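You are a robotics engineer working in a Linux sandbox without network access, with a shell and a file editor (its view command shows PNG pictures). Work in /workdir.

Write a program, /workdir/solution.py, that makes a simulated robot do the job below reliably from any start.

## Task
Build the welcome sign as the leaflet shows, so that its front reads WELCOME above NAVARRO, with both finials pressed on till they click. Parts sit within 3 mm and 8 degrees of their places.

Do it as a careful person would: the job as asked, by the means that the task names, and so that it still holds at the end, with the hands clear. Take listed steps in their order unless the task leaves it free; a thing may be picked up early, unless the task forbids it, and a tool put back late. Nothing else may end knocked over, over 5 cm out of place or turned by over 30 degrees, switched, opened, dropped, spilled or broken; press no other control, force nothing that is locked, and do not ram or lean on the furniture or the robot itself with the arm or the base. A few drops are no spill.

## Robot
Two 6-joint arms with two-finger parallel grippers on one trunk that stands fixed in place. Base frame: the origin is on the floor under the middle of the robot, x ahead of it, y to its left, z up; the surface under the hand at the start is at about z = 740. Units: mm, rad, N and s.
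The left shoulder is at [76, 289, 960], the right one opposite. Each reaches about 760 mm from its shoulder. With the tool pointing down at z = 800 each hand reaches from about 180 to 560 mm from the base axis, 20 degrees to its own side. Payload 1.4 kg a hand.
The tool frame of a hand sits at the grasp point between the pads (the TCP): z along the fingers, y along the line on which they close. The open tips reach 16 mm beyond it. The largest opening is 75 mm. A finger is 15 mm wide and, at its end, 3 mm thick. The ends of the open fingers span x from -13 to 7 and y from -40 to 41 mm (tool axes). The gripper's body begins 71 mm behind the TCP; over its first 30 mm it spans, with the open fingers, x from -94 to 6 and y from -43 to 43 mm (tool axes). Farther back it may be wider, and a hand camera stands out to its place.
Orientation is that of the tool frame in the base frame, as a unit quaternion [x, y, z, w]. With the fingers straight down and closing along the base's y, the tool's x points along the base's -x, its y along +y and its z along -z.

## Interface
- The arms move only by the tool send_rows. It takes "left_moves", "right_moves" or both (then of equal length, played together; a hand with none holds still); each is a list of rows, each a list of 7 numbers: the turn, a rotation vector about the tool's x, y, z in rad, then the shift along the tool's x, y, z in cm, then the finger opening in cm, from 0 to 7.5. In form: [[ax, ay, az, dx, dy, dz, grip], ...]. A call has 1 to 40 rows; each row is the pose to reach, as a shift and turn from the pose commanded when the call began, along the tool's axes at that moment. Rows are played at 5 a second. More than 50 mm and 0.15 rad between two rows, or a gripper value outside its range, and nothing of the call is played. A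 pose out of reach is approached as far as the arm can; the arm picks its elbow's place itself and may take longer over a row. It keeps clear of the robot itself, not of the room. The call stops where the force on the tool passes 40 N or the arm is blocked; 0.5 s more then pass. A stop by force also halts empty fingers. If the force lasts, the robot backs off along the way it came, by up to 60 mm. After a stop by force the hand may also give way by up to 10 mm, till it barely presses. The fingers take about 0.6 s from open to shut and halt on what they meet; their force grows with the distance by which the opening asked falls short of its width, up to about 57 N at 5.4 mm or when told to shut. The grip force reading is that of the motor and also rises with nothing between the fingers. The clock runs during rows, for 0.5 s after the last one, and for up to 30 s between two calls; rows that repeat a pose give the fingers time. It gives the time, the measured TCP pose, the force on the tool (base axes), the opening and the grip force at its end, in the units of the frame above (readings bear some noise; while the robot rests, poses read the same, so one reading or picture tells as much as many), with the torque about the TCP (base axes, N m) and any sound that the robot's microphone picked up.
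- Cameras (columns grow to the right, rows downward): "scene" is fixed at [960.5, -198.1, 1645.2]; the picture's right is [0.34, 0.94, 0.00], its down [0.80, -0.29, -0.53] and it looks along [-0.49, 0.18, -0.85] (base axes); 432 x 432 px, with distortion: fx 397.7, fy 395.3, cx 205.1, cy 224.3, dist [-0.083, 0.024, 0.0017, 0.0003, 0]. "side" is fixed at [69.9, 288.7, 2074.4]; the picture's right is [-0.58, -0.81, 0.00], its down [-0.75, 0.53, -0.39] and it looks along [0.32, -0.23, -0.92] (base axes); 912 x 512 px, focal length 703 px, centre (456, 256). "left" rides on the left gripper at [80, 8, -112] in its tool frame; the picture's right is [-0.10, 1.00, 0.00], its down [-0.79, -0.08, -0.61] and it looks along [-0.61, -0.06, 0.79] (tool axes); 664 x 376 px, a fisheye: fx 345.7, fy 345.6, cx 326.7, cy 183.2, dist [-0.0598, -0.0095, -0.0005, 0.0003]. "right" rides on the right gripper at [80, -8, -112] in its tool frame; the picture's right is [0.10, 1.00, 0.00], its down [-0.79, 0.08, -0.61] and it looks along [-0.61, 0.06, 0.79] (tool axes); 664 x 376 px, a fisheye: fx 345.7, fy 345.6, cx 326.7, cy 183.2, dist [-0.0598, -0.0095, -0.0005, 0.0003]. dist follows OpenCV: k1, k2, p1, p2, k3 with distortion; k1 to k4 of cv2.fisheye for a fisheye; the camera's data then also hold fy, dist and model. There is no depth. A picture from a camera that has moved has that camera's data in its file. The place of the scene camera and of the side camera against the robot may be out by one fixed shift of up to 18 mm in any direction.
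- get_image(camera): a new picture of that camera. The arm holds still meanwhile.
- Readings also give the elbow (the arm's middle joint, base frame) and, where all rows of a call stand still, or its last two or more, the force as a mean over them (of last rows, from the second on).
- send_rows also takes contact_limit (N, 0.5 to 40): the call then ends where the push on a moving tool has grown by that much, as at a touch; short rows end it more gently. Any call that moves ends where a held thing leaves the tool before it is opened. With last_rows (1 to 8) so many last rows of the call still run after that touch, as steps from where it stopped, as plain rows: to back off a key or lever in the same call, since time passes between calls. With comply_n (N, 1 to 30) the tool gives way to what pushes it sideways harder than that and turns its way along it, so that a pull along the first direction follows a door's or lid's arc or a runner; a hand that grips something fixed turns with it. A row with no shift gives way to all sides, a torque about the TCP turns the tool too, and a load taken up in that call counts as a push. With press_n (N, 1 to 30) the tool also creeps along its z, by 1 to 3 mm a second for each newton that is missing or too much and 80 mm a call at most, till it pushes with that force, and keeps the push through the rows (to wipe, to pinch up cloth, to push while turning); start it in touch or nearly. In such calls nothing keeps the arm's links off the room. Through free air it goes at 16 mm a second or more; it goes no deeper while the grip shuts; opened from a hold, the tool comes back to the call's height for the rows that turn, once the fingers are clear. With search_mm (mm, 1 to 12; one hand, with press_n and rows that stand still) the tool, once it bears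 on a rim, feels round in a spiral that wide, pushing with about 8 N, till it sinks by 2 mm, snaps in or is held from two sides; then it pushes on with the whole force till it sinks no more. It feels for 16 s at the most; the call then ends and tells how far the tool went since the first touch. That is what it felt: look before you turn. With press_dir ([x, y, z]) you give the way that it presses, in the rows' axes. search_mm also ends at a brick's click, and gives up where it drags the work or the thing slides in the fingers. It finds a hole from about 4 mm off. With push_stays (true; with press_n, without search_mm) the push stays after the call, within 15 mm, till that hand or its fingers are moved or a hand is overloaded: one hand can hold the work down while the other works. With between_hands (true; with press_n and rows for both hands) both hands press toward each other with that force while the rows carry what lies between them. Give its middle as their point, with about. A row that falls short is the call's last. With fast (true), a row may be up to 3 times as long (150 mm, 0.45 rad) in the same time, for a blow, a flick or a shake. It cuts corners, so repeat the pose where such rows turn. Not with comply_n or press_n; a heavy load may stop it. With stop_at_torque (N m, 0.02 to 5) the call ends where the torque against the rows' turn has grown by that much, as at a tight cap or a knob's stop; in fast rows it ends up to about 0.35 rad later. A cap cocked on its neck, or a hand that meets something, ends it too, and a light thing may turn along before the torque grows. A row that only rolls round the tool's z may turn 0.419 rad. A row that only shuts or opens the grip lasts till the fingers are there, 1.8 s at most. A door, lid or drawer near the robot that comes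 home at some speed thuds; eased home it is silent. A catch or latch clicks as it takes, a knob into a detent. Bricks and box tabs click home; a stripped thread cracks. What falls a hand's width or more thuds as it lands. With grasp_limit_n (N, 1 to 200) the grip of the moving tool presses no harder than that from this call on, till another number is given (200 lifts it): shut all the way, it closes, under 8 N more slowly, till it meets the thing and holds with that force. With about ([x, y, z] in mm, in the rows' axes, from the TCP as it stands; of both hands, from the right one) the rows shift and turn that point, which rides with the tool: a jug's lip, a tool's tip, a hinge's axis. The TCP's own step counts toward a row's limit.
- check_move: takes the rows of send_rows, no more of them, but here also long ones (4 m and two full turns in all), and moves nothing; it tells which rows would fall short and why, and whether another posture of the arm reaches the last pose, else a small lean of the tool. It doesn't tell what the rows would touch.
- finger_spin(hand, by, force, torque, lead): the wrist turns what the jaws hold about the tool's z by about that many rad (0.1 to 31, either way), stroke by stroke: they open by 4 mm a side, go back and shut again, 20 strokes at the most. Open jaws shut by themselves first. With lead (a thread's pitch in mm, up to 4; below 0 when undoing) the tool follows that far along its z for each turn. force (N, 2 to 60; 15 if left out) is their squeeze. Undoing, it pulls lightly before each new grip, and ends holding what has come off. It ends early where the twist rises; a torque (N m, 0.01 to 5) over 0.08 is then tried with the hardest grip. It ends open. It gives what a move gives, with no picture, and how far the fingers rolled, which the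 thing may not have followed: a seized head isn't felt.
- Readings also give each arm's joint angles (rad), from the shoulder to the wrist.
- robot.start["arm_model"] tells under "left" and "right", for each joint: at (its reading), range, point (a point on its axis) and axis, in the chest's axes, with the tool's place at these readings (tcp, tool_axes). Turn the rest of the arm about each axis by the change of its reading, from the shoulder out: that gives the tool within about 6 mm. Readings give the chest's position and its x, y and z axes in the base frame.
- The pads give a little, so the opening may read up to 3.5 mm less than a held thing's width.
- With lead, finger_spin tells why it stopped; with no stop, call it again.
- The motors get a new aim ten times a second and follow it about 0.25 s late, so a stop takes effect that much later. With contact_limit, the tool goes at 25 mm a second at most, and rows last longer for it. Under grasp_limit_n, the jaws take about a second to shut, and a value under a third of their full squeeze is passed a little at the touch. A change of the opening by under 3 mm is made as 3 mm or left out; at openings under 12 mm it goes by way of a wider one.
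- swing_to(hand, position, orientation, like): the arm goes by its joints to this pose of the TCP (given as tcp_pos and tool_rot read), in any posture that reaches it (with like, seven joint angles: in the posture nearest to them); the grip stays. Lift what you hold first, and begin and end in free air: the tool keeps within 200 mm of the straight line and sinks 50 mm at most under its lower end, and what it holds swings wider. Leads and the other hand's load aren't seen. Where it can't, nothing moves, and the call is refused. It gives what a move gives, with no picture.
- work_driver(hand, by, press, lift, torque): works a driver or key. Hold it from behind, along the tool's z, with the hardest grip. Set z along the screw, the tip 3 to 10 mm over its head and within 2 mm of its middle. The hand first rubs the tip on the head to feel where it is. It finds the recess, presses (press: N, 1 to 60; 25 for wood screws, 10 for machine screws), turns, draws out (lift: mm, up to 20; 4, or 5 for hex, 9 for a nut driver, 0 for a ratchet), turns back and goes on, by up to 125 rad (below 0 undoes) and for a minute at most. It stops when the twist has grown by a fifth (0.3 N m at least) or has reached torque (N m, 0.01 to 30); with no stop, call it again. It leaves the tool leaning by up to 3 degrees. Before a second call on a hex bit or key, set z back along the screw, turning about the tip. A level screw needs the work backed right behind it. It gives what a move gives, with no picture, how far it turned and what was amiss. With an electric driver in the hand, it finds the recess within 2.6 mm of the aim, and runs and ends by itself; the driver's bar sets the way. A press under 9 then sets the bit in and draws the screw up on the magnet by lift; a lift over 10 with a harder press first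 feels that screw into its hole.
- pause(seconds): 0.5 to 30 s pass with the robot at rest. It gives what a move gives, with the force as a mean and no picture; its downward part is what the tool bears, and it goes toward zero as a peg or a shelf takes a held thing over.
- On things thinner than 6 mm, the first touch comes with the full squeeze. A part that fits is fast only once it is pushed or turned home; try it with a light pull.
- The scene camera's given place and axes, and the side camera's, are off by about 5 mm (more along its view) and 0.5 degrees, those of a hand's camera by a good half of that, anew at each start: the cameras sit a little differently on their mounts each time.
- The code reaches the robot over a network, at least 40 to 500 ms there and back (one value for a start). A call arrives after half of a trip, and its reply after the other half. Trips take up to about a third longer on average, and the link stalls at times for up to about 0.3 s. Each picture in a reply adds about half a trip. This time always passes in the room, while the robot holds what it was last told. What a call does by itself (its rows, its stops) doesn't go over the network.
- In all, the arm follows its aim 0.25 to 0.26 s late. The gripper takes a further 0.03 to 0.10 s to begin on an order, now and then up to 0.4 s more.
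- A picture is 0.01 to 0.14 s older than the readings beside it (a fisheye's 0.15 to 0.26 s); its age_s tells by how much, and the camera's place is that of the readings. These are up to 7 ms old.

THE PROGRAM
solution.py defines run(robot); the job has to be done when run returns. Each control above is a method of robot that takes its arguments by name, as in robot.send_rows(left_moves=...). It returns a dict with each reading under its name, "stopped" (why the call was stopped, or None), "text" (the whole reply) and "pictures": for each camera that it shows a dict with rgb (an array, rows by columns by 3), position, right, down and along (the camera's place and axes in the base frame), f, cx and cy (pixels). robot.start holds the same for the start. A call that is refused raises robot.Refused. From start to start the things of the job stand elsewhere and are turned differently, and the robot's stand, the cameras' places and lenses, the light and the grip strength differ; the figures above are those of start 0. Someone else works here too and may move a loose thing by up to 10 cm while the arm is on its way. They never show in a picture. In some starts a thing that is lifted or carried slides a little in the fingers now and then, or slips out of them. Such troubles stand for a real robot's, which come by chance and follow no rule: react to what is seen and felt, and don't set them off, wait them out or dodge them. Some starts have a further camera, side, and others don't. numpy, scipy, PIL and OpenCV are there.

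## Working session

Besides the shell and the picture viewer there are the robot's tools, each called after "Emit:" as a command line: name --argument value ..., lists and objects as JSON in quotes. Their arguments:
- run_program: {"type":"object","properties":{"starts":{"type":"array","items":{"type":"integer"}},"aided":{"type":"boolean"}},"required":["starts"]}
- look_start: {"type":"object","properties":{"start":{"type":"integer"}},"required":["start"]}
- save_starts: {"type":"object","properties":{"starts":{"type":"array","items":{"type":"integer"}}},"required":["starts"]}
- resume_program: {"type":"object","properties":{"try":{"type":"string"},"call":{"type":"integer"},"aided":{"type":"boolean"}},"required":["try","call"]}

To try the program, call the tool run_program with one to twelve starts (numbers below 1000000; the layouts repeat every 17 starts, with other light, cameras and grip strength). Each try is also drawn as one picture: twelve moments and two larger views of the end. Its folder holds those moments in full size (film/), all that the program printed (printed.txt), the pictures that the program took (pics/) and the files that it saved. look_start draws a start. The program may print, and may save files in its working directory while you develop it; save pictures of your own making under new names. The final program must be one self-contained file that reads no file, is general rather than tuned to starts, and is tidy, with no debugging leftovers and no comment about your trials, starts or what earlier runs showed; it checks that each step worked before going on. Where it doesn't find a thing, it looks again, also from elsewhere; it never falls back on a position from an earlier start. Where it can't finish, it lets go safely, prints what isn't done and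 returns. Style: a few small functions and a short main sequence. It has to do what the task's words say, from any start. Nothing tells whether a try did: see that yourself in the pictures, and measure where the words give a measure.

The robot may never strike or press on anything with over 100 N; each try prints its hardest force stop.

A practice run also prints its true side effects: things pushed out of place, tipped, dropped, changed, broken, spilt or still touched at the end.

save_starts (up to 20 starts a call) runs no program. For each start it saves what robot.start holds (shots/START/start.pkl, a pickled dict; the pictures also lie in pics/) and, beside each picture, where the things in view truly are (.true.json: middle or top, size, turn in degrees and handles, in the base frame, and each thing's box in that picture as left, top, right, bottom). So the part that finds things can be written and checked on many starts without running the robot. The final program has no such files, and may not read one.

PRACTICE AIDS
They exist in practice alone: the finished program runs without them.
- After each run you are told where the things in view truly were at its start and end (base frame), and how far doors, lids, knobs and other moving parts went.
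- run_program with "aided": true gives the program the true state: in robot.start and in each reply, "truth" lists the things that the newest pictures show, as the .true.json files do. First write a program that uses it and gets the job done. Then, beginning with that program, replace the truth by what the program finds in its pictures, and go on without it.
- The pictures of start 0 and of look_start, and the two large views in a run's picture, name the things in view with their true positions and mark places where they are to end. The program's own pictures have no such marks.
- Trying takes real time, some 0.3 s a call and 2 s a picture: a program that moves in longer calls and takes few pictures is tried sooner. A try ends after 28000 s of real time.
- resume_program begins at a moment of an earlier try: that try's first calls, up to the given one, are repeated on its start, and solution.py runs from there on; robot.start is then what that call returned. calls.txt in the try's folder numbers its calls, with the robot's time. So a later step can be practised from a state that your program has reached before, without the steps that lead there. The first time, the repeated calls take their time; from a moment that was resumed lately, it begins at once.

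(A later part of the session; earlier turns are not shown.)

```bash
cd /workdir; cat src/60_plan.py src/70_moves.py
```

```text
# ---------------------------------------------------------------- choosing an arm, a hold and a way

PAD = np.array([-3.0, 0.0, 9.0])


class Hold:
    """A way to grip a part: the pose of the pads on it, and how wide it is there.

    Only a hold that is final suits the part's place in the sign.
    """

    def __init__(self, pads, width, cost, final=False):
        self.grip = pads @ shift(*-PAD)
        self.width, self.opening, self.cost, self.final = width, width + 16, cost, final


def holds_around(z, reach, axes, width, cost=2):
    """Holds from all round the y axes of these turns, with the pads drawn toward the hand."""
    facings = [axis @ turn(y=lean) for axis in axes for lean in np.arange(0, 360, 7.5)]
    return [Hold(shift(*[0, 0, z] - np.clip(1.6 * facing[:3, 2], -1, 1) * reach) @ facing, width, cost) for facing in facings]


def slot_pinch(y, lean):
    """The hold on what lies between two slots, with a fingertip's corner as deep in each as it goes."""
    slope = np.tan(np.radians(lean))
    depth = SLOT[1] / (slope + 1 / slope)
    corner = aim((0, y - SLOT[1] / 2 + depth * slope, -depth), 90, lean)
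    return Hold(corner @ shift(*PAD - [6.5, 0, 16]), 2 * PITCH - SLOT[0], abs(lean - 30) / 10, lean < 51)


HOLDS = {
    BLOCK: [Hold(aim((0, 0, 40), 90, lean), 32, abs(lean - 25) / 10 + 12 * (lean > 35), True) for lean in range(15, 46, 5)]
    + [hold for axes, width in (([turn(z=90), turn(z=-90)], 32), ([turn(), turn(z=180)], 16), ([FORWARD, BACKWARD], 46))
       for hold in holds_around(23, (10, 5, 17), axes, width)],
    POST: [Hold(aim((0, 0, 58), 90, lean), 24, abs(lean - 19) / 4 + 25 * (lean > 25), True) for lean in range(15, 36, 5)]
    + holds_around(58, (3, 3, 8), [turn()], 24)
    + [Hold(aim((0, 0, 103), yaw, lean), 10, 3) for yaw in range(0, 90, 15) for lean in range(10, 140, 10)],
    FINIAL: [Hold(aim((0, 0, BALL_Z), 90, lean), 24, abs(lean - 20) / 5, True) for lean in range(10, 36, 5)]
    + holds_around(BALL_Z, 0, [turn()], 24) + holds_around(BALL_Z, 0, [turn(x=-25), turn(x=25)], 24, 4)
    + holds_around(18.5, 0, [FORWARD, BACKWARD], 37, 6)[::48],
    RAIL: [slot_pinch(0, lean) for lean in (25, 30, 35, 40, 45, 52)] + [Hold(aim((0, 0, -8), 0, lean), 32, 3) for lean in range(-10, 41, 10)]
    + [Hold(shift(z=-11) @ side @ aim((0, 0, 10), 0, lean), 22, 3) for side in (FORWARD, BACKWARD) for lean in range(-10, 41, 10)],
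    BASE: [slot_pinch(-ROW_Y, lean) for lean in range(25, 51, 5)]}


def hover_over(shape, where, tool):
    """The pose short of a grip from which the camera sees the part, with the fingers clear above it."""
    back = tool @ shift(z=-15)
    tips = apply(back, [(6.5, 0, 16), (-11, 0, 16)])[:, 2].min()
    return shift(z=max(apply(where, shape.points)[:, 2].max() + 14 - tips, 15)) @ back


def free_places(scene, part, keep_clear=()):
    """Poses on the table where the part would rest with room around it."""
    shape, rail = part.shape, part.shape is RAIL
    free = np.uint8((scene.from_edge > (8 if rail else 25)) & (scene.from_leaflet > 20))
    for other in [*scene.others(part), *keep_clear]:
        outline = (apply(other.pose, other.shape.points)[:, :2] - [MAP_X[0], MAP_Y[0]]) / CELL
        cv2.fillConvexPoly(free, cv2.convexHull(np.int32(outline.round())), 0)
    room = depth_in(free > 0)
    facings = [np.eye(4)] + [FORWARD, BACKWARD, *[SIDEWAYS, inv(SIDEWAYS)] * (shape is BLOCK)] * bool(tilt(part.pose) > 45)
    spine = np.c_[np.linspace(-160, 160, 17) * rail, np.zeros((17, 2))]
    x, y, yaw = DICE.uniform((230, -480, -np.pi), (620, 480, np.pi), (40000 if rail else 8000, 3)).T
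    if rail:  # there is mostly a strip of room in front of the base
        x[::10], y[::10], _ = apply(scene.base.pose, DICE.uniform((-120, -220, 0), (120, -80, 0), (4000, 3))).T
        yaw[::10] = np.radians(DICE.normal(heading(scene.base.pose), 5, 4000))
    along = np.stack([x[:, None] + spine[:, 0] * np.cos(yaw)[:, None], y[:, None] + spine[:, 0] * np.sin(yaw)[:, None]], -1)
    roomy = np.flatnonzero(on_map(room, along).min(1) > (27 if rail else 42 if len(facings) == 1 else 70))
    return [shift(x[i], y[i], TABLE) @ turn(z=np.degrees(yaw[i])) @ resting(shape, facings[i % len(facings)])
            for i in roomy[:1600 * min(len(facings), 3) // len(shape.turns)]]


class Route:
    """The cheapest chain of grips that takes a part to its target, by way of places on the table.

    Without a target, any of the places will do. arm, hold, start and end tell the first move.
    """

    def __init__(self, scene, part, target=None, places=(), tolls=0.0):
        self.scene, self.part, self.aimed = scene, part, target is not None
        self.poses = np.array([part.pose, *places] + [target] * self.aimed)[:, None] @ part.shape.turns
        self.options = list(itertools.product(scene.arms, HOLDS[part.shape]))
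        self.tolls = np.zeros(len(self.poses))
        self.tolls[1:1 + len(places)] = tolls
        self.costs = np.stack([self.reach_costs(arm, hold) for arm, hold in self.options], -1)
        self.total, checked = np.inf, set()
        while len(checked) < 1000:
            total, chain = self.cheapest()
            if total == np.inf:
                return
            if checked.issuperset(chain):
                self.total, self.arrives = total, len(chain) == 2
                self.arm, self.hold = self.options[chain[0][2]]
                self.start, self.end = (self.poses[entry[:2]] for entry in chain[:2])
                return
            for entry in set(chain) - checked:
                checked.add(entry)
                self.costs[entry] += self.room_cost(*entry)
            self.costs[tuple(zip(*checked))] -= 0.03  # in time, what is known to work wins over what might

    def __bool__(self):
        return bool(self.total < np.inf)

    def reach_costs(self, arm, hold):
        """What this arm and hold cost at each pose, going by the joints and the table alone."""
        tools = self.poses @ hold.grip
        costs = np.full(tools.shape[:2], np.inf, np.float32)
        corners = np.vstack([hand_corners(hold.opening), apply(arm.mount, CAMERA_CORNERS)])
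        usable = (tools[..., 2, 2] < -0.2) & ((tools[..., 2, :3] @ corners.T).min(-1) + tools[..., 2, 3] > TABLE)
        if self.aimed:  # the sign's ends are too far off for the other hand to work at
            usable[-1] &= hold.final and (self.part.shape in (BLOCK, RAIL, BASE) or arm is self.scene.nearer_arm(self.poses[-1, 0, :3, 3]))
        leeway = arm.leeway(tools[usable])
        cost = hold.cost + 3 * self.scene.tried.count((arm, hold))
        costs[usable] = np.where(leeway > 1, cost + 5 * ramp(leeway, 22, 1) ** 2, np.inf)
        return costs

    def room_cost(self, place, variant, option):
        (arm, hold), where = self.options[option], self.poses[place, variant]
        tool = where @ hold.grip
        hover = hover_over(self.part.shape, where, tool)
        if self.aimed and place == len(self.poses) - 1:
            clear = self.scene.room_for_hand(arm, tool, hold.width, [self.part, self.scene.base, *self.scene.all(RAIL)]) > -3
            return 0 if clear and arm.leeway(np.array([tool, shift(z=20) @ tool])).min() > 8 else np.inf
        room = min(self.scene.room_for_hand(arm, blend(tool, hover, t), hold.opening, [self.part]) for t in (0, 0.5, 1))
        return 6 * ramp(room, 12, 2) if room > 2 and arm.leeway(hover) > -3 else np.inf

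    def cheapest(self):
        """The cost of the cheapest way, and the (place, variant, option) of each pick and each put on it."""
        costs = self.costs.min(1)
        totals, trail, chains = np.r_[0, np.full(len(costs) - 1, np.inf)], [], []
        for _ in range(6 if self.aimed and len(costs) > 2 else 1):
            picks = totals[:, None] + costs
            puts = picks.min(0) + costs + 15 + self.tolls[:, None]
            trail.append((picks.argmin(0), puts.argmin(1)))
            totals = np.r_[np.inf, puts.min(1)[1:]]
            place, chain = len(costs) - 1 if self.aimed else totals.argmin(), []
            total = totals[place]
            for sources, options in trail[::-1]:
                option = options[place]
                chain = [(p, self.costs[p, :, option].argmin(), option) for p in (sources[option], place)] + chain
                place = sources[option]
            chains.append((total, chain))
        return min(chains, key=lambda found: found[0])


def route_to(scene, parts, target):
    """The first of these parts that can go straight to the target with ease, else the cheapest way of any."""
    for part in parts:
        route = Route(scene, part, target)
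        if route.total < 36:
            return route
    routes = []
    for part in parts:
        places = free_places(scene, part)
        routes.append(Route(scene, part, target, places, [np.linalg.norm(p[:2, 3] - part.middle[:2]) / 200 for p in places]))
    return min(routes, key=lambda route: route.total)


def route_aside(scene, part, keep_clear):
    """The way to a handy free place that is clear of these parts."""
    places = free_places(scene, part, keep_clear)
    handy = np.array([350, 0] if part.shape is RAIL else [420, np.sign(part.middle[1]) * 330])
    tolls = [np.linalg.norm(p[:2, 3] - handy) / 40 + np.abs(np.cos(np.radians(heading(p)))) * 4 for p in places]
    return Route(scene, part, None, places, tolls)


def place_for_held(scene, arm):
    """The nearest free place where the hand can set its part down as it is held."""
    part = arm.held
    places = (np.array(free_places(scene, part))[:, None] @ part.shape.turns).reshape(-1, 4, 4)
    tools = places @ inv(part.local)
    far = np.linalg.norm(places[:, :2, 3] - part.middle[:2], axis=1) + 200 * ramp(arm.leeway(tools), 25, 3)
    for i in np.argsort(far)[:300]:
        if arm.leeway(tools[i]) > 3 and scene.room(apply(tools[i], hand_points(round(arm.opening + 14))), [part]) > 3:
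            return places[i]
    raise Trouble(f"there is no place to put the {part} down")


def base_move(scene):
    """Where to draw the base so that both hands reach all of it, and the poses it passes; None if it lies well."""
    start, best = scene.base.pose, (np.inf, None)
    fixed = scene.all(HOLDER) + scene.all(POST)
    goals = [shift(x, y, TABLE + 26) @ turn(z=yaw) for x in range(440, 530, 20) for y in range(-60, 101, 20) for yaw in (-100, -90, -80)]
    for goal in [start] + goals:
        cost = max(goal[0, 3] - 450, 0) * 1.5 + abs(goal[1, 3]) * 0.4 + abs(heading(goal) + 90) + 55 * (goal is not start)
        if cost < best[0] and on_map(scene.from_edge, apply(goal, BASE.points)).min() > 20:
            passed = [Part(BASE, blend(start, goal, share)) for share in np.linspace(0.1, 1, 8)] if goal is not start else []
            cost += sum(1000 if part in fixed else 25 for part in in_the_way(scene, passed))
            best = min(best, (cost, passed), key=lambda option: option[0])
    return best[1]


def in_the_way(scene, passed):
    return [part for part in scene.others(scene.base) if any(
        distances(apply(part.pose, part.shape.points), ghost).min() < min(7, distances(apply(part.pose, part.shape.points), scene.base).min() - 1)
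        for ghost in passed)]
# ---------------------------------------------------------------- taking and leaving parts

DOWN = np.array([0.0, 0.0, -1.0])


def sight(scene, view, part, doubt, shape=None, axes=np.eye(3), guesses=(), sure=0.78):
    """Corrects a part's pose from a view; False if the view does not show it there.

    Unless the fit is sure, the further guesses are tried too, and one that is clearly better is taken.
    """
    shape = shape or part.shape
    others = [other for other in scene.others(part) if not (other.shape is POST and shape is not part.shape)]
    near, far = (Fit([view], shape, part.pose, np.multiply(doubt, times), others, axes) for times in (1, 2.5))
    best = far if far.share > near.share + 0.07 else near
    if not best.good(sure, 18):
        fits = (Fit([view], shape, guess, np.multiply(doubt, 2), others, axes) for guess in guesses)
        better = [fit for fit in fits if fit.good(max(best.share + 0.1, 0.68), 18) and fit.met > 1.1 * best.met]
        best = max(better, key=lambda fit: fit.met, default=best)
    log("   sight", part, step_of(inv(part.pose) @ best.pose), best.share, best.count)
    if best.good(0.5, 18):
        part.put(best.pose, part.host)
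    return best.good(0.5, 18)


def slots_off(part):
    """The poses of a part with slots that differ from the known one by whole slots, and so look much like it."""
    return [part.pose @ shift(PITCH * i) for i in (-3, -2, -1, 1, 2, 3) if part.shape.holes]


def sight_held(scene, arm, view):
    """Corrects the held part's pose in the hand, where it may have slid or turned; False if it is not seen there."""
    slides = [view.tool @ shift(*PAD) @ turn(y=angle) @ shift(*[0, 0, slide] - PAD) @ arm.held.local
              for angle in (0, 12, -12, 24, -24, 36, -36) for slide in (0, 8)]
    return sight(scene, view, arm.held, (2, 0.5, 2, 0.6, 2.5, 0.6), None, view.tool[:3, :3], slides[1:], 0.64)


def check_hold(scene, arm, view):
    """Raises Trouble unless the view shows the held part much as it was taken."""
    seen = sight_held(scene, arm, view)
    slide = step_of(shift(*-PAD) @ arm.held.local @ arm.hold.grip @ shift(*PAD))
    if not seen or np.linalg.norm(slide[:3]) > 9 or np.linalg.norm(slide[3:]) > 15:
        raise Trouble(f"the {arm.held} has slid in the fingers")


def sight_host(scene, view, host, shape=None):
    """Corrects the pose of the sign, going by its base or by the rail on it."""
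    base, local = scene.base, host.local
    base.put(level(base.pose, TABLE + 26))
    if not sight(scene, view, host, (3, 3, 2, 0.4, 0.4, 1), shape, guesses=slots_off(host)):
        raise Trouble(f"the {host} is not where it was")
    if host is not base:
        base.put(host.pose @ inv(local))
        host.local = local


def find_again(scene, view, part):
    """Makes sure of a part, and of a block's letter, from close by."""
    if part is scene.base:
        return sight_host(scene, view, part)
    if part.host:
        return check_seat(scene, view, part, 8)
    slant = 0.5 if tilt(part.pose) < 3 else 2
    before, doubt = part.middle, (4, 4, 2, slant, slant, 2 if part.shape is RAIL else 7)
    if not sight(scene, view, part, doubt, guesses=slots_off(part), sure=0.85) or np.linalg.norm(part.middle - before) > 14:
        scene.forget(part)
        raise Trouble(f"the {part} is not where it was")
    if part.shape is BLOCK:
        letter, scores = part.letter, np.array([letter_scores(view, part.pose @ flip, scene.others(part)) for flip in FLIPS])
        if scores.max() > max(scores[0].max(), 0) + 0.2:
            scene.forget(part)
            raise Trouble(f"the {part} is the other way round")
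        part.scores = part.scores + scores[0]
        scene.name_letters()
        if part.letter != letter:
            raise Trouble(f"the {letter} reads {part.letter} from close by")
    scene.review(view)


def take(scene, arm, part, hold, start):
    """Grips the part where it stands; start is its pose as the hold counts it."""
    log("take", part, arm.name, start, "lean", 180 - tilt(start @ hold.grip), "final", hold.final)
    part.put(start, part.host)
    scene.tried.append((arm, hold))
    arm.grip = hold.opening
    travel(scene, arm, hover_over(part.shape, part.pose, part.pose @ hold.grip))
    arm.settle(arm.goal)
    find_again(scene, arm.look(), part)
    grip = part.pose @ hold.grip
    if np.linalg.norm(grip[:3, 3] - (start @ hold.grip)[:3, 3]) > 16 or scene.room_for_hand(arm, grip, hold.opening, [part]) < -2:
        raise Trouble(f"the {part} has to be taken another way")
    pinch = part.shape in (BASE, RAIL)
    arm.feel((shift(z=10) @ grip, NO_FORCE, row_count(arm.goal, grip, 20)), (grip, DOWN * 2 * pinch, 3), calm=5 + 3 * pinch, shake=0.5)
    log("   at grip", step_of(inv(arm.pose) @ grip))
    arm.set_grip(0)
    log("   gripped", arm.opening, step_of(inv(arm.pose) @ grip))
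    if abs(arm.opening + 1 - hold.width) > 2.5:
        raise Trouble(f"the fingers closed to {arm.opening:.0f} mm on the {part}")
    part.put(arm.pose @ nudge(step_of(inv(arm.pose) @ grip) * [1, 0, 1, 0, 1, 0]) @ inv(hold.grip), arm)
    arm.held, arm.hold = part, hold


def pick_up(scene, route):
    take(scene, route.arm, route.part, route.hold, route.start)
    route.arm.move(shift(z=30) @ route.arm.goal, 12)
    check_hold(scene, route.arm, route.arm.look())


def let_go(arm, spare, host=None):
    """Takes the strain out of the arm, opens the fingers by a little and draws them off upward."""
    part = arm.held
    arm.feel((arm.pose, NO_FORCE, 2), shake=0.4, calm=3)
    part.put(part.pose, host)
    arm.held = None
    arm.set_grip(arm.opening + spare)
    arm.move(shift(z=hover_over(part.shape, part.pose, arm.goal)[2, 3] - arm.goal[2, 3] + 8) @ arm.goal, 10)


def put_down(scene, arm, where):
    """Sets the held part on the table. If it was not seen in the hand, it has to be looked for afterwards."""
    part = arm.held
    travel(scene, arm, shift(z=25) @ where @ inv(part.local))
    seen = sight_held(scene, arm, arm.look())
    tool = where @ inv(part.local)
    if arm.leeway(tool) < -3 or scene.room_for_hand(arm, tool, arm.opening) < -3:
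        raise Trouble(f"the {part} cannot be set down there as it is held")
    arm.settle(shift(z=8) @ where @ inv(part.local))
    goal = where @ inv(part.local)
    for _ in range(3):
        arm.feel((goal, 2.5 * DOWN, 5), shake=0.5, calm=5)
        sunk = goal[2, 3] - arm.pose[2, 3]
        log("   sunk", sunk)
        if sunk < 2:
            break
        goal = shift(z=-sunk) @ goal
    let_go(arm, 14)
    part.put(shift(*(part.middle - Part(part.shape, where).middle)[:2]) @ where)
    if not seen:
        scene.forget(part)


def relocate(scene, route):
    pick_up(scene, route)
    log("   to", route.end)
    put_down(scene, route.arm, route.end)


def draw_base(scene, route):
    """Slides the base over the table."""
    arm = route.arm
    take(scene, arm, scene.base, route.hold, route.start)
    goal = route.end @ inv(scene.base.local)
    pull = 4 * unit(goal[:3, 3] - arm.goal[:3, 3]) + DOWN
    arm.feel((arm.goal, pull, 3), (goal, pull, row_count(arm.goal, goal, 12)), shake=0, calm=1)
    let_go(arm, 16)
    locate_base(scene, look_at(scene, arm, [scene.base.middle]))
    if np.linalg.norm((scene.base.pose - route.end)[:3, 3]) > 35:
        raise Trouble("the base did not follow the hand")


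# ---------------------------------------------------------------- seating parts in the sign

def line_up(scene, arm, host, offset, shape=None):
    """Brings the held part to a pose against its host, going by the camera."""
    part = arm.held
    travel(scene, arm, shift(z=10) @ host.pose @ offset @ inv(part.local))
    for attempt in range(5):
        view = arm.look()
        check_hold(scene, arm, view)
        sight_host(scene, view, host, shape)
        miss = step_of(inv(host.pose @ offset) @ part.pose)
        log("   miss", miss)
        if attempt and np.linalg.norm(miss[:3] * [1, 1, 0.8]) < 2 + attempt / 2:
            return
        arm.settle(host.pose @ offset @ inv(part.local))
    raise Trouble(f"the {part} cannot be lined up with its place")


def short_of(part, seat):
    """How far a part stands above its seat; of the rail, each of the two ends."""
    ends = np.array([(-POST_X, 0, 0), (POST_X, 0, 0)]) * (part.shape is RAIL)
    return apply(inv(seat) @ part.pose, ends)[:, 2]


def slide_in(scene, arm, host, local):
    """Sets a corner of a block or post into its hole, slides it to the hole's corner, rights it and pushes it home."""
    part = arm.held
    half, depth, roll, past = ((16, 8), SLOT_DEPTH, 5, 0.6) if part.shape is BLOCK else ((7.8, 7.8), TENON, 10, 2)
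    corner = np.array([half[0], -half[1], 0])

    def tipped(x, y, z, share=1.0):
        return local @ shift(*corner + [x, y, z + depth]) @ turn(x=11 * share, y=roll * share) @ shift(*-corner)

    def step(offset, push, rows):
        return host.pose @ offset @ inv(part.local), host.pose[:3, :3] @ push, rows

    line_up(scene, arm, host, tipped(-2.5, 4, 5))
    lever = apply(part.pose, corner) - arm.pose[:3, 3]
    arm.feel(step(tipped(-2.5, 4, -2), (0, 0, -1.5), 4), step(tipped(0.4, 3, -2.5), (1.2, 0, -1.5), 5),
             step(tipped(0.4, -past, -3.5), (1, -1.5, -2), 6), step(tipped(0.3, -past, -7, 0), (0.5, -0.7, -2.5), 9),
             step(local @ shift(y=-past / 2), (0, 0, -4), 5), lever=lever, calm=6)


PECKS = np.vstack([np.zeros((1, 2)), 1.9 * circle(6)[1][[0, 3, 1, 4, 2, 5], :2], 3.6 * circle(9)[1][:, :2]])


def lower_over(scene, arm, host, local):
    """Sets the rail or a finial onto the pins. An end that rests on its pin is lifted and tried a little aside."""
    part, rail = arm.held, arm.held.shape is RAIL
    top, ends, resting_ends = PIN_END + (22 if rail else 2), np.zeros((2, 2)), np.ones(2, bool)

    def step(offset, push, rows):
        return host.pose @ local @ offset @ inv(part.local), push * DOWN, rows

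    line_up(scene, arm, host, local @ shift(z=top + 7), BASE_WITH_POSTS if rail else RAIL_WITH_PINS)
    for x, y in PECKS:
        ends[:, 0], ends[resting_ends, 1] = x if resting_ends.all() else ends[0, 0], y
        aside = shift(*ends.mean(0)) @ turn(z=np.degrees((ends[1, 1] - ends[0, 1]) / (2 * POST_X)))
        arm.feel(step(shift(z=top + 5) @ aside, 0, 4), step(shift(z=top - 9) @ aside, 0.5, 9), calm=3)
        resting_ends = short_of(part, host.pose @ local) > top - 4
        log("   peck", ends.ravel(), short_of(part, host.pose @ local))
        if not resting_ends.any():
            return arm.feel(step(shift(z=0 if rail else 2), 3, 14 if rail else 3), calm=5)


SEATING = {  # the way in, how far the part may stop short, and how far the fingers have room to open
    BLOCK: (slide_in, 3, 5.5), POST: (slide_in, 3, 12), RAIL: (lower_over, 4, 14), FINIAL: (lower_over, 6.5, 10)}


def seat(scene, arm, host, local, turned):
    """Puts the held part, turned that way, into its place in the sign, lets go and checks that it sits there."""
    part = arm.held
    way_in, short, spare = SEATING[part.shape]
    for attempt in range(4):
        way_in(scene, arm, host, local @ shift(*DICE.normal(size=2) * 0.5 * attempt) @ turned)
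        log("   seated?", step_of(inv(host.pose @ local @ turned) @ part.pose))
        if short_of(part, host.pose @ local).mean() < short:
            part.put(host.pose @ local @ turned, arm)
            let_go(arm, spare, host)
            part.local = local
            return check_seat(scene, arm.look(), part, 5) if part.shape is not FINIAL else None
        arm.move(shift(z=25) @ arm.pose, 10)
    raise Trouble(f"the {part} does not go into its place")


def check_seat(scene, view, part, allowed):
    """Raises Trouble, and counts the part as loose, unless the view shows it in its place within so many mm."""
    local = part.local
    sight_host(scene, view, part.host)
    if not sight(scene, view, part, (1.5, 1.5, 2, 2, 2, 2)):
        scene.forget(part)
        raise Trouble(f"the {part} is not in its place")
    miss = step_of(inv(local) @ part.local)
    log("   sits", part, miss)
    if abs(miss[2]) > allowed or (np.abs(miss[3:5]).max() > 7 and part.shape is not FINIAL):
        part.put(part.pose)
        raise Trouble(f"the {part} does not sit right")
    part.local = local


def press_home(scene, finial):
    """Grips a finial on its pin with the nearer arm, which is the stiffer, and presses ever harder till it clicks."""
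    arm, rail, local = scene.nearer_arm(finial.middle), finial.host, finial.local
    start = shift(*finial.pose[:3, 3]) @ turn(z=bearing(arm, finial.middle) - 90)
    holds = [Hold(aim((0, 0, BALL_Z + 1), 90, lean), 24, 0) for lean in range(8, 41, 3)]
    take(scene, arm, finial, next((hold for hold in holds if arm.leeway(start @ hold.grip) > 8), holds[-1]), start)
    grip, arm.heard, arm.held = arm.pose, "", None
    finial.put(rail.pose @ local, rail)
    for force in (12, 20, 26, 31, 35, 39):
        arm.feel((grip, force * DOWN, 4), shake=0.4, calm=3)
        log("   pressed", force, (arm.pose - grip)[:3, 3], arm.reply[arm.name + "_ft_force"], arm.heard)
        finial.clicked = "snap" in arm.heard or "click" in arm.heard
        if finial.clicked:
            break
    arm.feel((grip, NO_FORCE, 6), shake=0.4, calm=3)
    open_and_rise(arm)
    if not finial.clicked:
        raise Trouble("the finial did not click")


def open_and_rise(arm):
    if arm.grip == 0:
        arm.set_grip(min(arm.opening + 14, OPEN))
    arm.move(shift(z=45) @ arm.goal, 12)
```

```bash
cd /workdir; cat src/20_parts.py src/35_find.py
```

```text
# ---------------------------------------------------------------- the parts

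OUTLINE, CREASE, HOLE = range(3)
COLOURS = WHITE, WOOD, PALE, BRASS, GREEN, BLACK = range(6)
PITCH, SLOT, SLOT_DEPTH, POST_X, ROW_Y = 38.0, (32.8, 16.8), 12.0, 150.0, 34.0
TENON, SHOULDER, POST_TOP, PIN, PIN_END = 15.0, 81.0, 116.0, 4.9, 13.0
BALL, BALL_Z, COLLAR, COLLAR_Z = 12.2, 25.0, 10.8, 12.0
FINGER = ((16, -2, 3), (0, -15, 5.7), (-11, -22, 7.6), (-45, -45, 23), (-72, -70, 36))  # z, back edge's x, thickness


def edge_rows(points, along, inward, kind, colour):
    """Edge samples as rows: point, direction, way into the face beside it, kind, colour of that face."""
    rows = np.empty((len(points), 11))
    rows[:, :3], rows[:, 3:6], rows[:, 6:9], rows[:, 9], rows[:, 10] = points, along, inward, kind, colour
    return rows


def line(a, b, inward, kind, colour, gap=3.0):
    a, b = np.array(a, float), np.array(b, float)
    length = np.linalg.norm(b - a)
    share = np.linspace(1.5 / length, 1 - 1.5 / length, int(np.clip(length / gap, 3, 45)))
    return edge_rows(a + share[:, None] * (b - a), (b - a) / length, inward, kind, colour)


def circle(count):
    angle = np.arange(count) * 2 * np.pi / count
    return np.c_[np.cos(angle), np.sin(angle), 0 * angle], np.c_[-np.sin(angle), np.cos(angle), 0 * angle]


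def skin(centre, half, gap):
    """Points on the surface of a box."""
    grid = np.array(list(itertools.product(*(np.linspace(-1, 1, int(2 * h / gap) + 2) for h in half))))
    return centre + grid[np.abs(grid).max(1) == 1] * half


def outside(beyond):
    """The distance from a solid, given how far points lie beyond its faces along each axis; below 0 within it."""
    return np.linalg.norm(np.maximum(beyond, 0), axis=-1) + np.minimum(beyond.max(-1), 0)


class Box:
    def __init__(self, size, centre, colour):
        self.half, self.centre, self.colour = np.array(size) / 2, np.array(centre, float), colour
        self.points = skin(self.centre, self.half, 14)

    def distances(self, points):
        return outside(np.abs(points - self.centre) - self.half)

    def edges(self, eye):
        rows = []
        for (i, j), si, sj in itertools.product(((0, 1), (0, 2), (1, 2)), (-1, 1), (-1, 1)):
            one, other, along = np.eye(3)[i] * si, np.eye(3)[j] * sj, np.eye(3)[3 - i - j] * self.half
            middle = self.centre + (one + other) * self.half
            facing = unit(eye - middle) @ np.c_[one, other]
            if facing.max() > 0 and not 0 < facing.min() < 0.08:
                inward = -other if facing[0] > facing[1] else -one
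                rows.append(line(middle - along, middle + along, inward, int(facing.min() > 0), self.colour))
        return np.vstack(rows)


class Rod:
    """A cylinder along z."""

    def __init__(self, radius, low, high, colour, x=0.0, y=0.0):
        self.radius, self.colour = radius, colour
        self.half = np.array([0.7 * radius, 0.7 * radius, (high - low) / 2])
        self.centre = np.array([x, y, (low + high) / 2])
        self.points = np.vstack([circle(8)[0] * radius + [x, y, z] for z in np.linspace(low, high, 3)])

    def distances(self, points):
        x, y, z = np.moveaxis(points - self.centre, -1, 0)
        return outside(np.stack([np.hypot(x, y) - self.radius, np.abs(z) - self.half[2]], -1))

    def edges(self, eye):
        eye, up = eye - self.centre, self.half * [0, 0, 1]
        out, along = circle(20)
        near = (unit(eye - out * self.radius) * out).sum(1)
        rows = []
        for end in (-up, up):
            cap_seen = (eye - end) @ end > 0
            keep = (near < -0.2) if cap_seen else (near > 0.2)
            inward = -out[keep] if cap_seen else -unit(end)
            rows.append(edge_rows(self.centre + end + out[keep] * self.radius, along[keep], inward, OUTLINE, self.colour))
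        spread = np.arccos(min(self.radius / max(np.hypot(*eye[:2]), 1e-6), 1))
        for angle in np.arctan2(eye[1], eye[0]) + np.array([-spread, spread]):
            rim = np.array([np.cos(angle), np.sin(angle), 0]) * self.radius
            rows.append(line(self.centre + rim - up, self.centre + rim + up, -unit(rim), OUTLINE, self.colour, 2))
        return np.vstack(rows)


class Ball:
    def __init__(self, radius, z, colour):
        self.radius, self.colour = radius, colour
        self.half, self.centre = np.full(3, 0.62 * radius), np.array([0, 0, z])
        self.points = self.centre + unit(skin(0, np.ones(3), 2)) * radius

    def distances(self, points):
        return np.linalg.norm(points - self.centre, axis=-1) - self.radius

    def edges(self, eye):
        way = unit(eye - self.centre)
        first = unit(np.cross(way, [0.3, 0.5, 0.8]))
        out, along = (v @ np.array([first, np.cross(way, first), way]) for v in circle(48))
        return edge_rows(self.centre + out * self.radius, along, -out, OUTLINE, self.colour)[out[:, 2] > -0.33]


def square_hole(x, y, size):
    corners = np.array([(-1, -1, 0), (1, -1, 0), (1, 1, 0), (-1, 1, 0)]) * [*size, 0] / 2 + [x, y, 0]
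    return np.vstack([line(a, b, unit((a + b) / 2 - [x, y, 0]), HOLE, WOOD)
                      for a, b in zip(corners, np.roll(corners, -1, 0))])


def round_hole(x, radius):
    out, along = circle(16)
    return edge_rows(out * radius + [x, 0, 0], along, out, HOLE, WOOD)


class Shape:
    """A part's solids and the holes in its top. x runs along the rows, y to the sign's back, z up."""

    def __init__(self, name, solids, holes=(), symmetry=1):
        self.name, self.solids, self.holes = name, solids, list(holes)
        self.points = np.vstack([solid.points for solid in solids])
        self.turns = np.array([turn(z=360 * i / symmetry) for i in range(symmetry)])

    def edges(self, eye):
        return np.vstack([solid.edges(eye) for solid in self.solids] + (self.holes if eye[2] > 0 else []))


class Fingers:
    """The outer edges and the ends of the wide open fingers, in the tool frame."""
    solids = []

    def edges(self, eye):
        rows = []
        for s in (-1, 1):
            end, knee, root = np.array([(6.5, 40.5, 15), (6.7, 45, -11.3), (7.1, 50.8, -26)]) * [1, s, 1]
            rows += [line(end, knee, [0, -s, 0], OUTLINE, BLACK, 1.5), line(knee, root, [0, -s, 0], OUTLINE, BLACK, 1.5),
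                     edge_rows(np.tile([6.5, 38.3 * s, 16], (4, 1)), [0, 1, 0], [0, 0, -1], OUTLINE, BLACK)]
        return np.vstack(rows)


def post_solids(x=0.0, y=0.0, z=0.0):
    return [Box((23.7, 23.7, SHOULDER - TENON), (x, y, z + (SHOULDER + TENON) / 2), WOOD),
            Box((15.6, 15.6, TENON), (x, y, z + TENON / 2), WOOD), Rod(PIN, z + SHOULDER, z + POST_TOP, PALE, x, y)]


BASE = Shape("base", [Box((344, 116, 24), (0, 0, -12), WOOD)],
             [square_hole(PITCH * i, -ROW_Y, SLOT) for i in range(-3, 4)]
             + [square_hole(x, ROW_Y, (16.4, 16.4)) for x in (-POST_X, POST_X)])
RAIL = Shape("rail", [Box((344, 32, 22), (0, 0, -11), WOOD)],
             [square_hole(PITCH * i, 0, SLOT) for i in range(-3, 4)] + [round_hole(x, 5.5) for x in (-POST_X, POST_X)], 2)
BLOCK = Shape("letter", [Box((31.8, 15.8, 45.8), (0, 0, 23), WHITE)])
POST = Shape("post", post_solids(), symmetry=4)
FINIAL = Shape("finial", [Ball(BALL, BALL_Z, BRASS), Rod(COLLAR, 0, COLLAR_Z, BRASS)], symmetry=24)
HOLDER = Shape("holder", [Box((140, 70, 24), (0, 0, 12), PALE)])
BASE_WITH_POSTS = Shape("base", BASE.solids + post_solids(-POST_X, ROW_Y, -TENON) + post_solids(POST_X, ROW_Y, -TENON))
RAIL_WITH_PINS = Shape("rail", RAIL.solids + [Rod(PIN, 0, PIN_END, PALE, x) for x in (-POST_X, POST_X)], RAIL.holes[:7])


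class Part:
    """A part and where it is: on its own, or against the part or the arm that holds it."""

    def __init__(self, shape, where, scores=None):
        self.shape, self.scores, self.letter, self.clicked, self.support = shape, scores, "", False, 0
        self.put(where)

    def put(self, where, host=None):
        self.host, self.local = host, inv(host.pose) @ where if host else where

    @property
    def pose(self):
        return self.host.pose @ self.local if self.host else self.local

    @property
    def middle(self):
        return apply(self.pose, middle_of(self.shape))

    def along_with(self, shape, where):
        """The part as it would stand if the one of that shape, in which it may sit, stood at this pose."""
        rider = copy.copy(self)
        if isinstance(self.host, Part):
            rider.host = Part(shape, where) if self.host.shape.name == shape.name else self.host.along_with(shape, where)
        return rider

    def __str__(self):
        return f"{self.shape.name} {self.letter}".strip()


def middle_of(shape):
    return shape.solids[0].centre if shape.solids else np.zeros(3)


def blocked(points, eye, parts):
    """Which of the points are hidden from the eye by these parts."""
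    hidden = np.zeros(len(points), bool)
    for part in parts:
        into = inv(part.pose)
        start, way = apply(into, eye), (points - eye) @ into[:3, :3].T + 1e-9
        for solid in part.shape.solids:
            ends = (solid.centre - start + np.array([[[-1]], [[1]]]) * (solid.half - 0.3)) / way
            enter, leave = ends.min(0).max(1), ends.max(0).min(1)
            hidden |= (enter < leave) & (enter < 1) & (leave > 0)
    return hidden


def distances(points, part):
    """How far each of the points lies outside a part."""
    local = apply(inv(part.pose), points)
    return np.min([solid.distances(local) for solid in part.shape.solids], axis=0)


def resting(shape, facing=np.eye(4)):
    """The pose of a part that rests on the origin, turned that way."""
    points = apply(facing, shape.points)
    return shift(*-(points.min(0) + points.max(0))[:2] / 2, -points[:, 2].min()) @ facing
# ---------------------------------------------------------------- finding parts on the table

CELL = 2.0
MAP_X, MAP_Y = np.arange(132, 900, CELL), np.arange(-680, 680, CELL)


def column_map(views, colour, heights, known=()):
    """For each place on the table, how many of the views show this colour at all the heights above it.

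    What the known parts account for is left out.
    """
    bodies = [apply(part.pose, solid.points + 2 * np.sign((solid.points - solid.centre).round(3)))
              for part in known for solid in part.shape.solids if solid.colour == colour]
    total, seen = np.zeros((2, len(MAP_Y), len(MAP_X)), np.float32)
    for view in views:
        pixels, unknown = [view.pixels_at(height) for height in heights], blank(view.clear, map(view.project, bodies))
        clear = np.min([sample(unknown, p) for p in pixels], axis=0) * ramp(from_point(view.eye), 650, 350)
        total += clear * np.min([sample(view.colours[colour], p) for p in pixels], axis=0)
        seen += clear
    return np.float32((total + 0.003) / (seen + 0.01))


def from_point(point):
    """A map of the distance from a point."""
    return np.hypot(*np.meshgrid(MAP_X - point[0], MAP_Y - point[1]))


def footprints(chart, size, yaws, least):
    """Poses on the table where the chart shows a rectangle of this size, the clearest first."""
    radius = int(np.hypot(*size) / 2 / CELL) + 4
    x, y = np.meshgrid(*[np.arange(-radius, radius + 1) * CELL] * 2)
    scores = []
    for yaw in np.radians(yaws):
        beyond = np.maximum(np.abs(x * np.cos(yaw) + y * np.sin(yaw)) - size[0] / 2,
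                            np.abs(y * np.cos(yaw) - x * np.sin(yaw)) - size[1] / 2)
        inside, ring = ramp(beyond, 0.5, -1.5), (beyond > 1) & (beyond < 6)
        scores.append(cv2.filter2D(chart, -1, np.float32(inside / inside.sum() - 0.8 * ring / ring.sum())))
    best, which = np.max(scores, axis=0), np.argmax(scores, axis=0)
    rows, columns = np.nonzero((best > least) & (best == cv2.dilate(best, np.ones((7, 7)))))
    order = np.argsort(-best[rows, columns])
    return [shift(MAP_X[c], MAP_Y[r], TABLE) @ turn(z=yaws[which[r, c]]) for r, c in zip(rows[order], columns[order])]


def find_base(view, doubt, others=()):
    """The fit of the sign's base wherever the view shows it, or None."""
    spots = footprints(column_map([view], WOOD, [26]), (344, 116), np.arange(-140, -39, 3), 0.25)
    fits = [Fit([view], BASE, spot @ shift(z=26), doubt, others) for spot in spots[:4]]
    return max((f for f in fits if f.good(0.5, 120)), key=lambda f: f.met, default=None)


def best_views(views, shape, where):
    """The views that show most of a part at this pose, the best first."""
    points = apply(where, shape.points)
    shown = {view: view.shows(points).mean() for view in views}
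    return sorted((view for view in views if shown[view] > 0.65),
                  key=lambda view: np.linalg.norm(view.eye - points.mean(0)) / shown[view] ** 4)


def read_block(fits):
    """The block that these fits show, turned so that its letter reads right, with each letter's score."""
    first = fits[0].pose
    turns = [min(FLIPS, key=lambda flip: np.linalg.norm(step_of(inv(first) @ fit.pose @ flip))) for fit in fits]
    scores = np.array([sum(letter_scores(fit.views[0], fit.pose @ t @ flip, fit.others) for fit, t in zip(fits, turns))
                       for flip in FLIPS])
    best = scores.max(1).argmax()
    return Part(BLOCK, first @ FLIPS[best], scores[best])


def cover(view, part, others):
    """How much of a part's body the view shows in its colour; 1 if the view cannot tell."""
    body = part.shape.solids[0]
    points = apply(part.pose, skin(body.centre, body.half * 0.6, 8))
    seen = view.shows(points) & ~blocked(points, view.eye, others)
    if seen.mean() < 0.7 or np.linalg.norm(part.middle - view.eye) > 330:
        return 1.0
    return sample(view.colours[body.colour], view.project(points[None, seen])).mean()


def fits_near(views, shape, guess, doubt, others):
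    """The views' good fits near a guess that agree with the best of them, which comes first."""
    least = 0.75 if doubt[2] > 3 else {POST: 0.62, FINIAL: 0.5}.get(shape, 0.58)
    fits = [Fit([view], shape, guess, doubt, others) for view in best_views(views, shape, guess)[:3]]
    fits = sorted((fit for fit in fits if fit.good(least)), key=lambda fit: -fit.share)
    return [fit for fit in fits if distances(apply(fit.pose, shape.points), Part(shape, fits[0].pose)).max() < 9]


def part_at(views, shape, guesses, doubt, others):
    """The part that the views show best near one of the guesses, or None.

    One view will do for a part that stands upright and, if it is a block, shows its letter.
    """
    fits = max((fits_near(views, shape, guess, doubt, others) for guess in guesses), key=support)
    if fits:
        part = read_block(fits) if shape is BLOCK else Part(shape, fits[0].pose)
        part.support, read = support(fits), part.scores.max() if shape is BLOCK else 1
        plain = tilt(part.pose) < 3 and doubt[2] < 3 and read > 0.15
        return part if plain or (part.support > 1.4 and read > -0.05) else None


def support(fits):
    return sum(fit.share for fit in fits)


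FORWARD, BACKWARD, SIDEWAYS = turn(x=90), turn(x=-90), turn(y=90)
LARGE = (  # how parts stand or lie: the heights to look for their colour at, their outline and their turns
    (RAIL, [21], (344, 32), [np.eye(4)]), (HOLDER, [23], (140, 70), [np.eye(4)]))
STANDING = (*LARGE, (BLOCK, [10, 25, 40], (34, 20), [np.eye(4)]), (FINIAL, [8, 29], (22, 22), [np.eye(4)]),
            (POST, [28, 54, 80], (26, 26), [turn(z=yaw) for yaw in (0, 30, 60)]))
FALLEN = ((BLOCK, [4, 14], (32, 46), [FORWARD]), (BLOCK, [6, 28], (46, 18), [SIDEWAYS]),
          (FINIAL, [8, 16], (22, 36), [FORWARD, BACKWARD]), (RAIL, [31], (344, 22), [FORWARD, BACKWARD]),
          (POST, [6, 20], (24, 76), [shift(y=-12) @ FORWARD, shift(y=12) @ BACKWARD]))
FLAT, PROPPED = (5, 5, 0.5, 0.5, 0.5, 10), (6, 6, 6, 14, 14, 14)
STOCK = {RAIL: 1, HOLDER: 1, BLOCK: 14, POST: 2, FINIAL: 2}


def lacking(parts, shape):
    return sum(part.shape is shape for part in parts) < STOCK[shape]


def wanted(parts, part):
    """Whether such a part is lacking, and no other one is where it is."""
    foot = apply(part.pose, [0, 0, 22]) if part.shape is POST else part.middle
    return lacking(parts, part.shape) and all(distances(np.array([part.middle, foot]), other).min() > 3 for other in parts)


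def guesses_for(views, parts, area, looks, floor=0):
    """Lacking shapes, each with a group of poses at which the views may show it, on a floor that high above the table."""
    for shape, heights, size, facings in (look for look in looks if lacking(parts, look[0])):
        for holder in (part for part in parts if part.shape is HOLDER and shape is POST and tilt(facings[0]) < 45):
            yield from ((shape, [holder.pose @ shift(x, 0, 24 - TENON)]) for x in (-35, 35))
        chart = column_map(views, shape.solids[0].colour, np.add(heights, floor), parts) * area
        count = 2 * (STOCK[shape] - sum(part.shape is shape for part in parts)) + 2
        for spot in footprints(chart, size, np.arange(-180, 0, 3 if shape is RAIL else 10), 0.25)[:count]:
            yield shape, [shift(z=floor) @ spot @ shift(*facing[:3, 3]) @ resting(shape, facing) for facing in facings]


def sightings(views, parts, groups, doubt=FLAT):
    """The lacking parts that the views show near these groups of guesses."""
    for shape, guesses in groups:
        if wanted(parts, Part(shape, guesses[0])):
            slim = [1, 1, 1, 0.3, 0.3, 0.3] if shape in (RAIL, HOLDER) else 1
            part = part_at(views, shape, guesses, np.multiply(doubt, slim), list(parts))
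            if part:
                log("   seen", part, part.pose, part.support)
                yield part


def admit(parts, seen):
    for part in seen:
        if wanted(parts, part):
            log("found", part, part.pose, part.support)
            parts.append(part)


def stray(views, parts, area):
    """The place, over the table or the base, where the views show the colour of a lacking part most clearly, or None."""
    colours = {shape.solids[0].colour for shape in (BLOCK, FINIAL, POST, RAIL) if lacking(parts, shape)}
    charts = [np.max([area * 0] + [area * column_map(views, colour, [height], parts) for colour in colours], axis=0) for height in (10, 38)]
    chart = cv2.blur(np.where(over(parts[0]), *charts[::-1]), (9, 9))
    row, column = np.unravel_index(chart.argmax(), chart.shape)
    return np.array([MAP_X[column], MAP_Y[row], TABLE + 10]) if chart.max() > 0.35 else None


def over(base, margin=0):
    """A map of the places that the base covers."""
    return distances(plane(shift(z=TABLE + 13), MAP_X, MAP_Y), base) < margin
```

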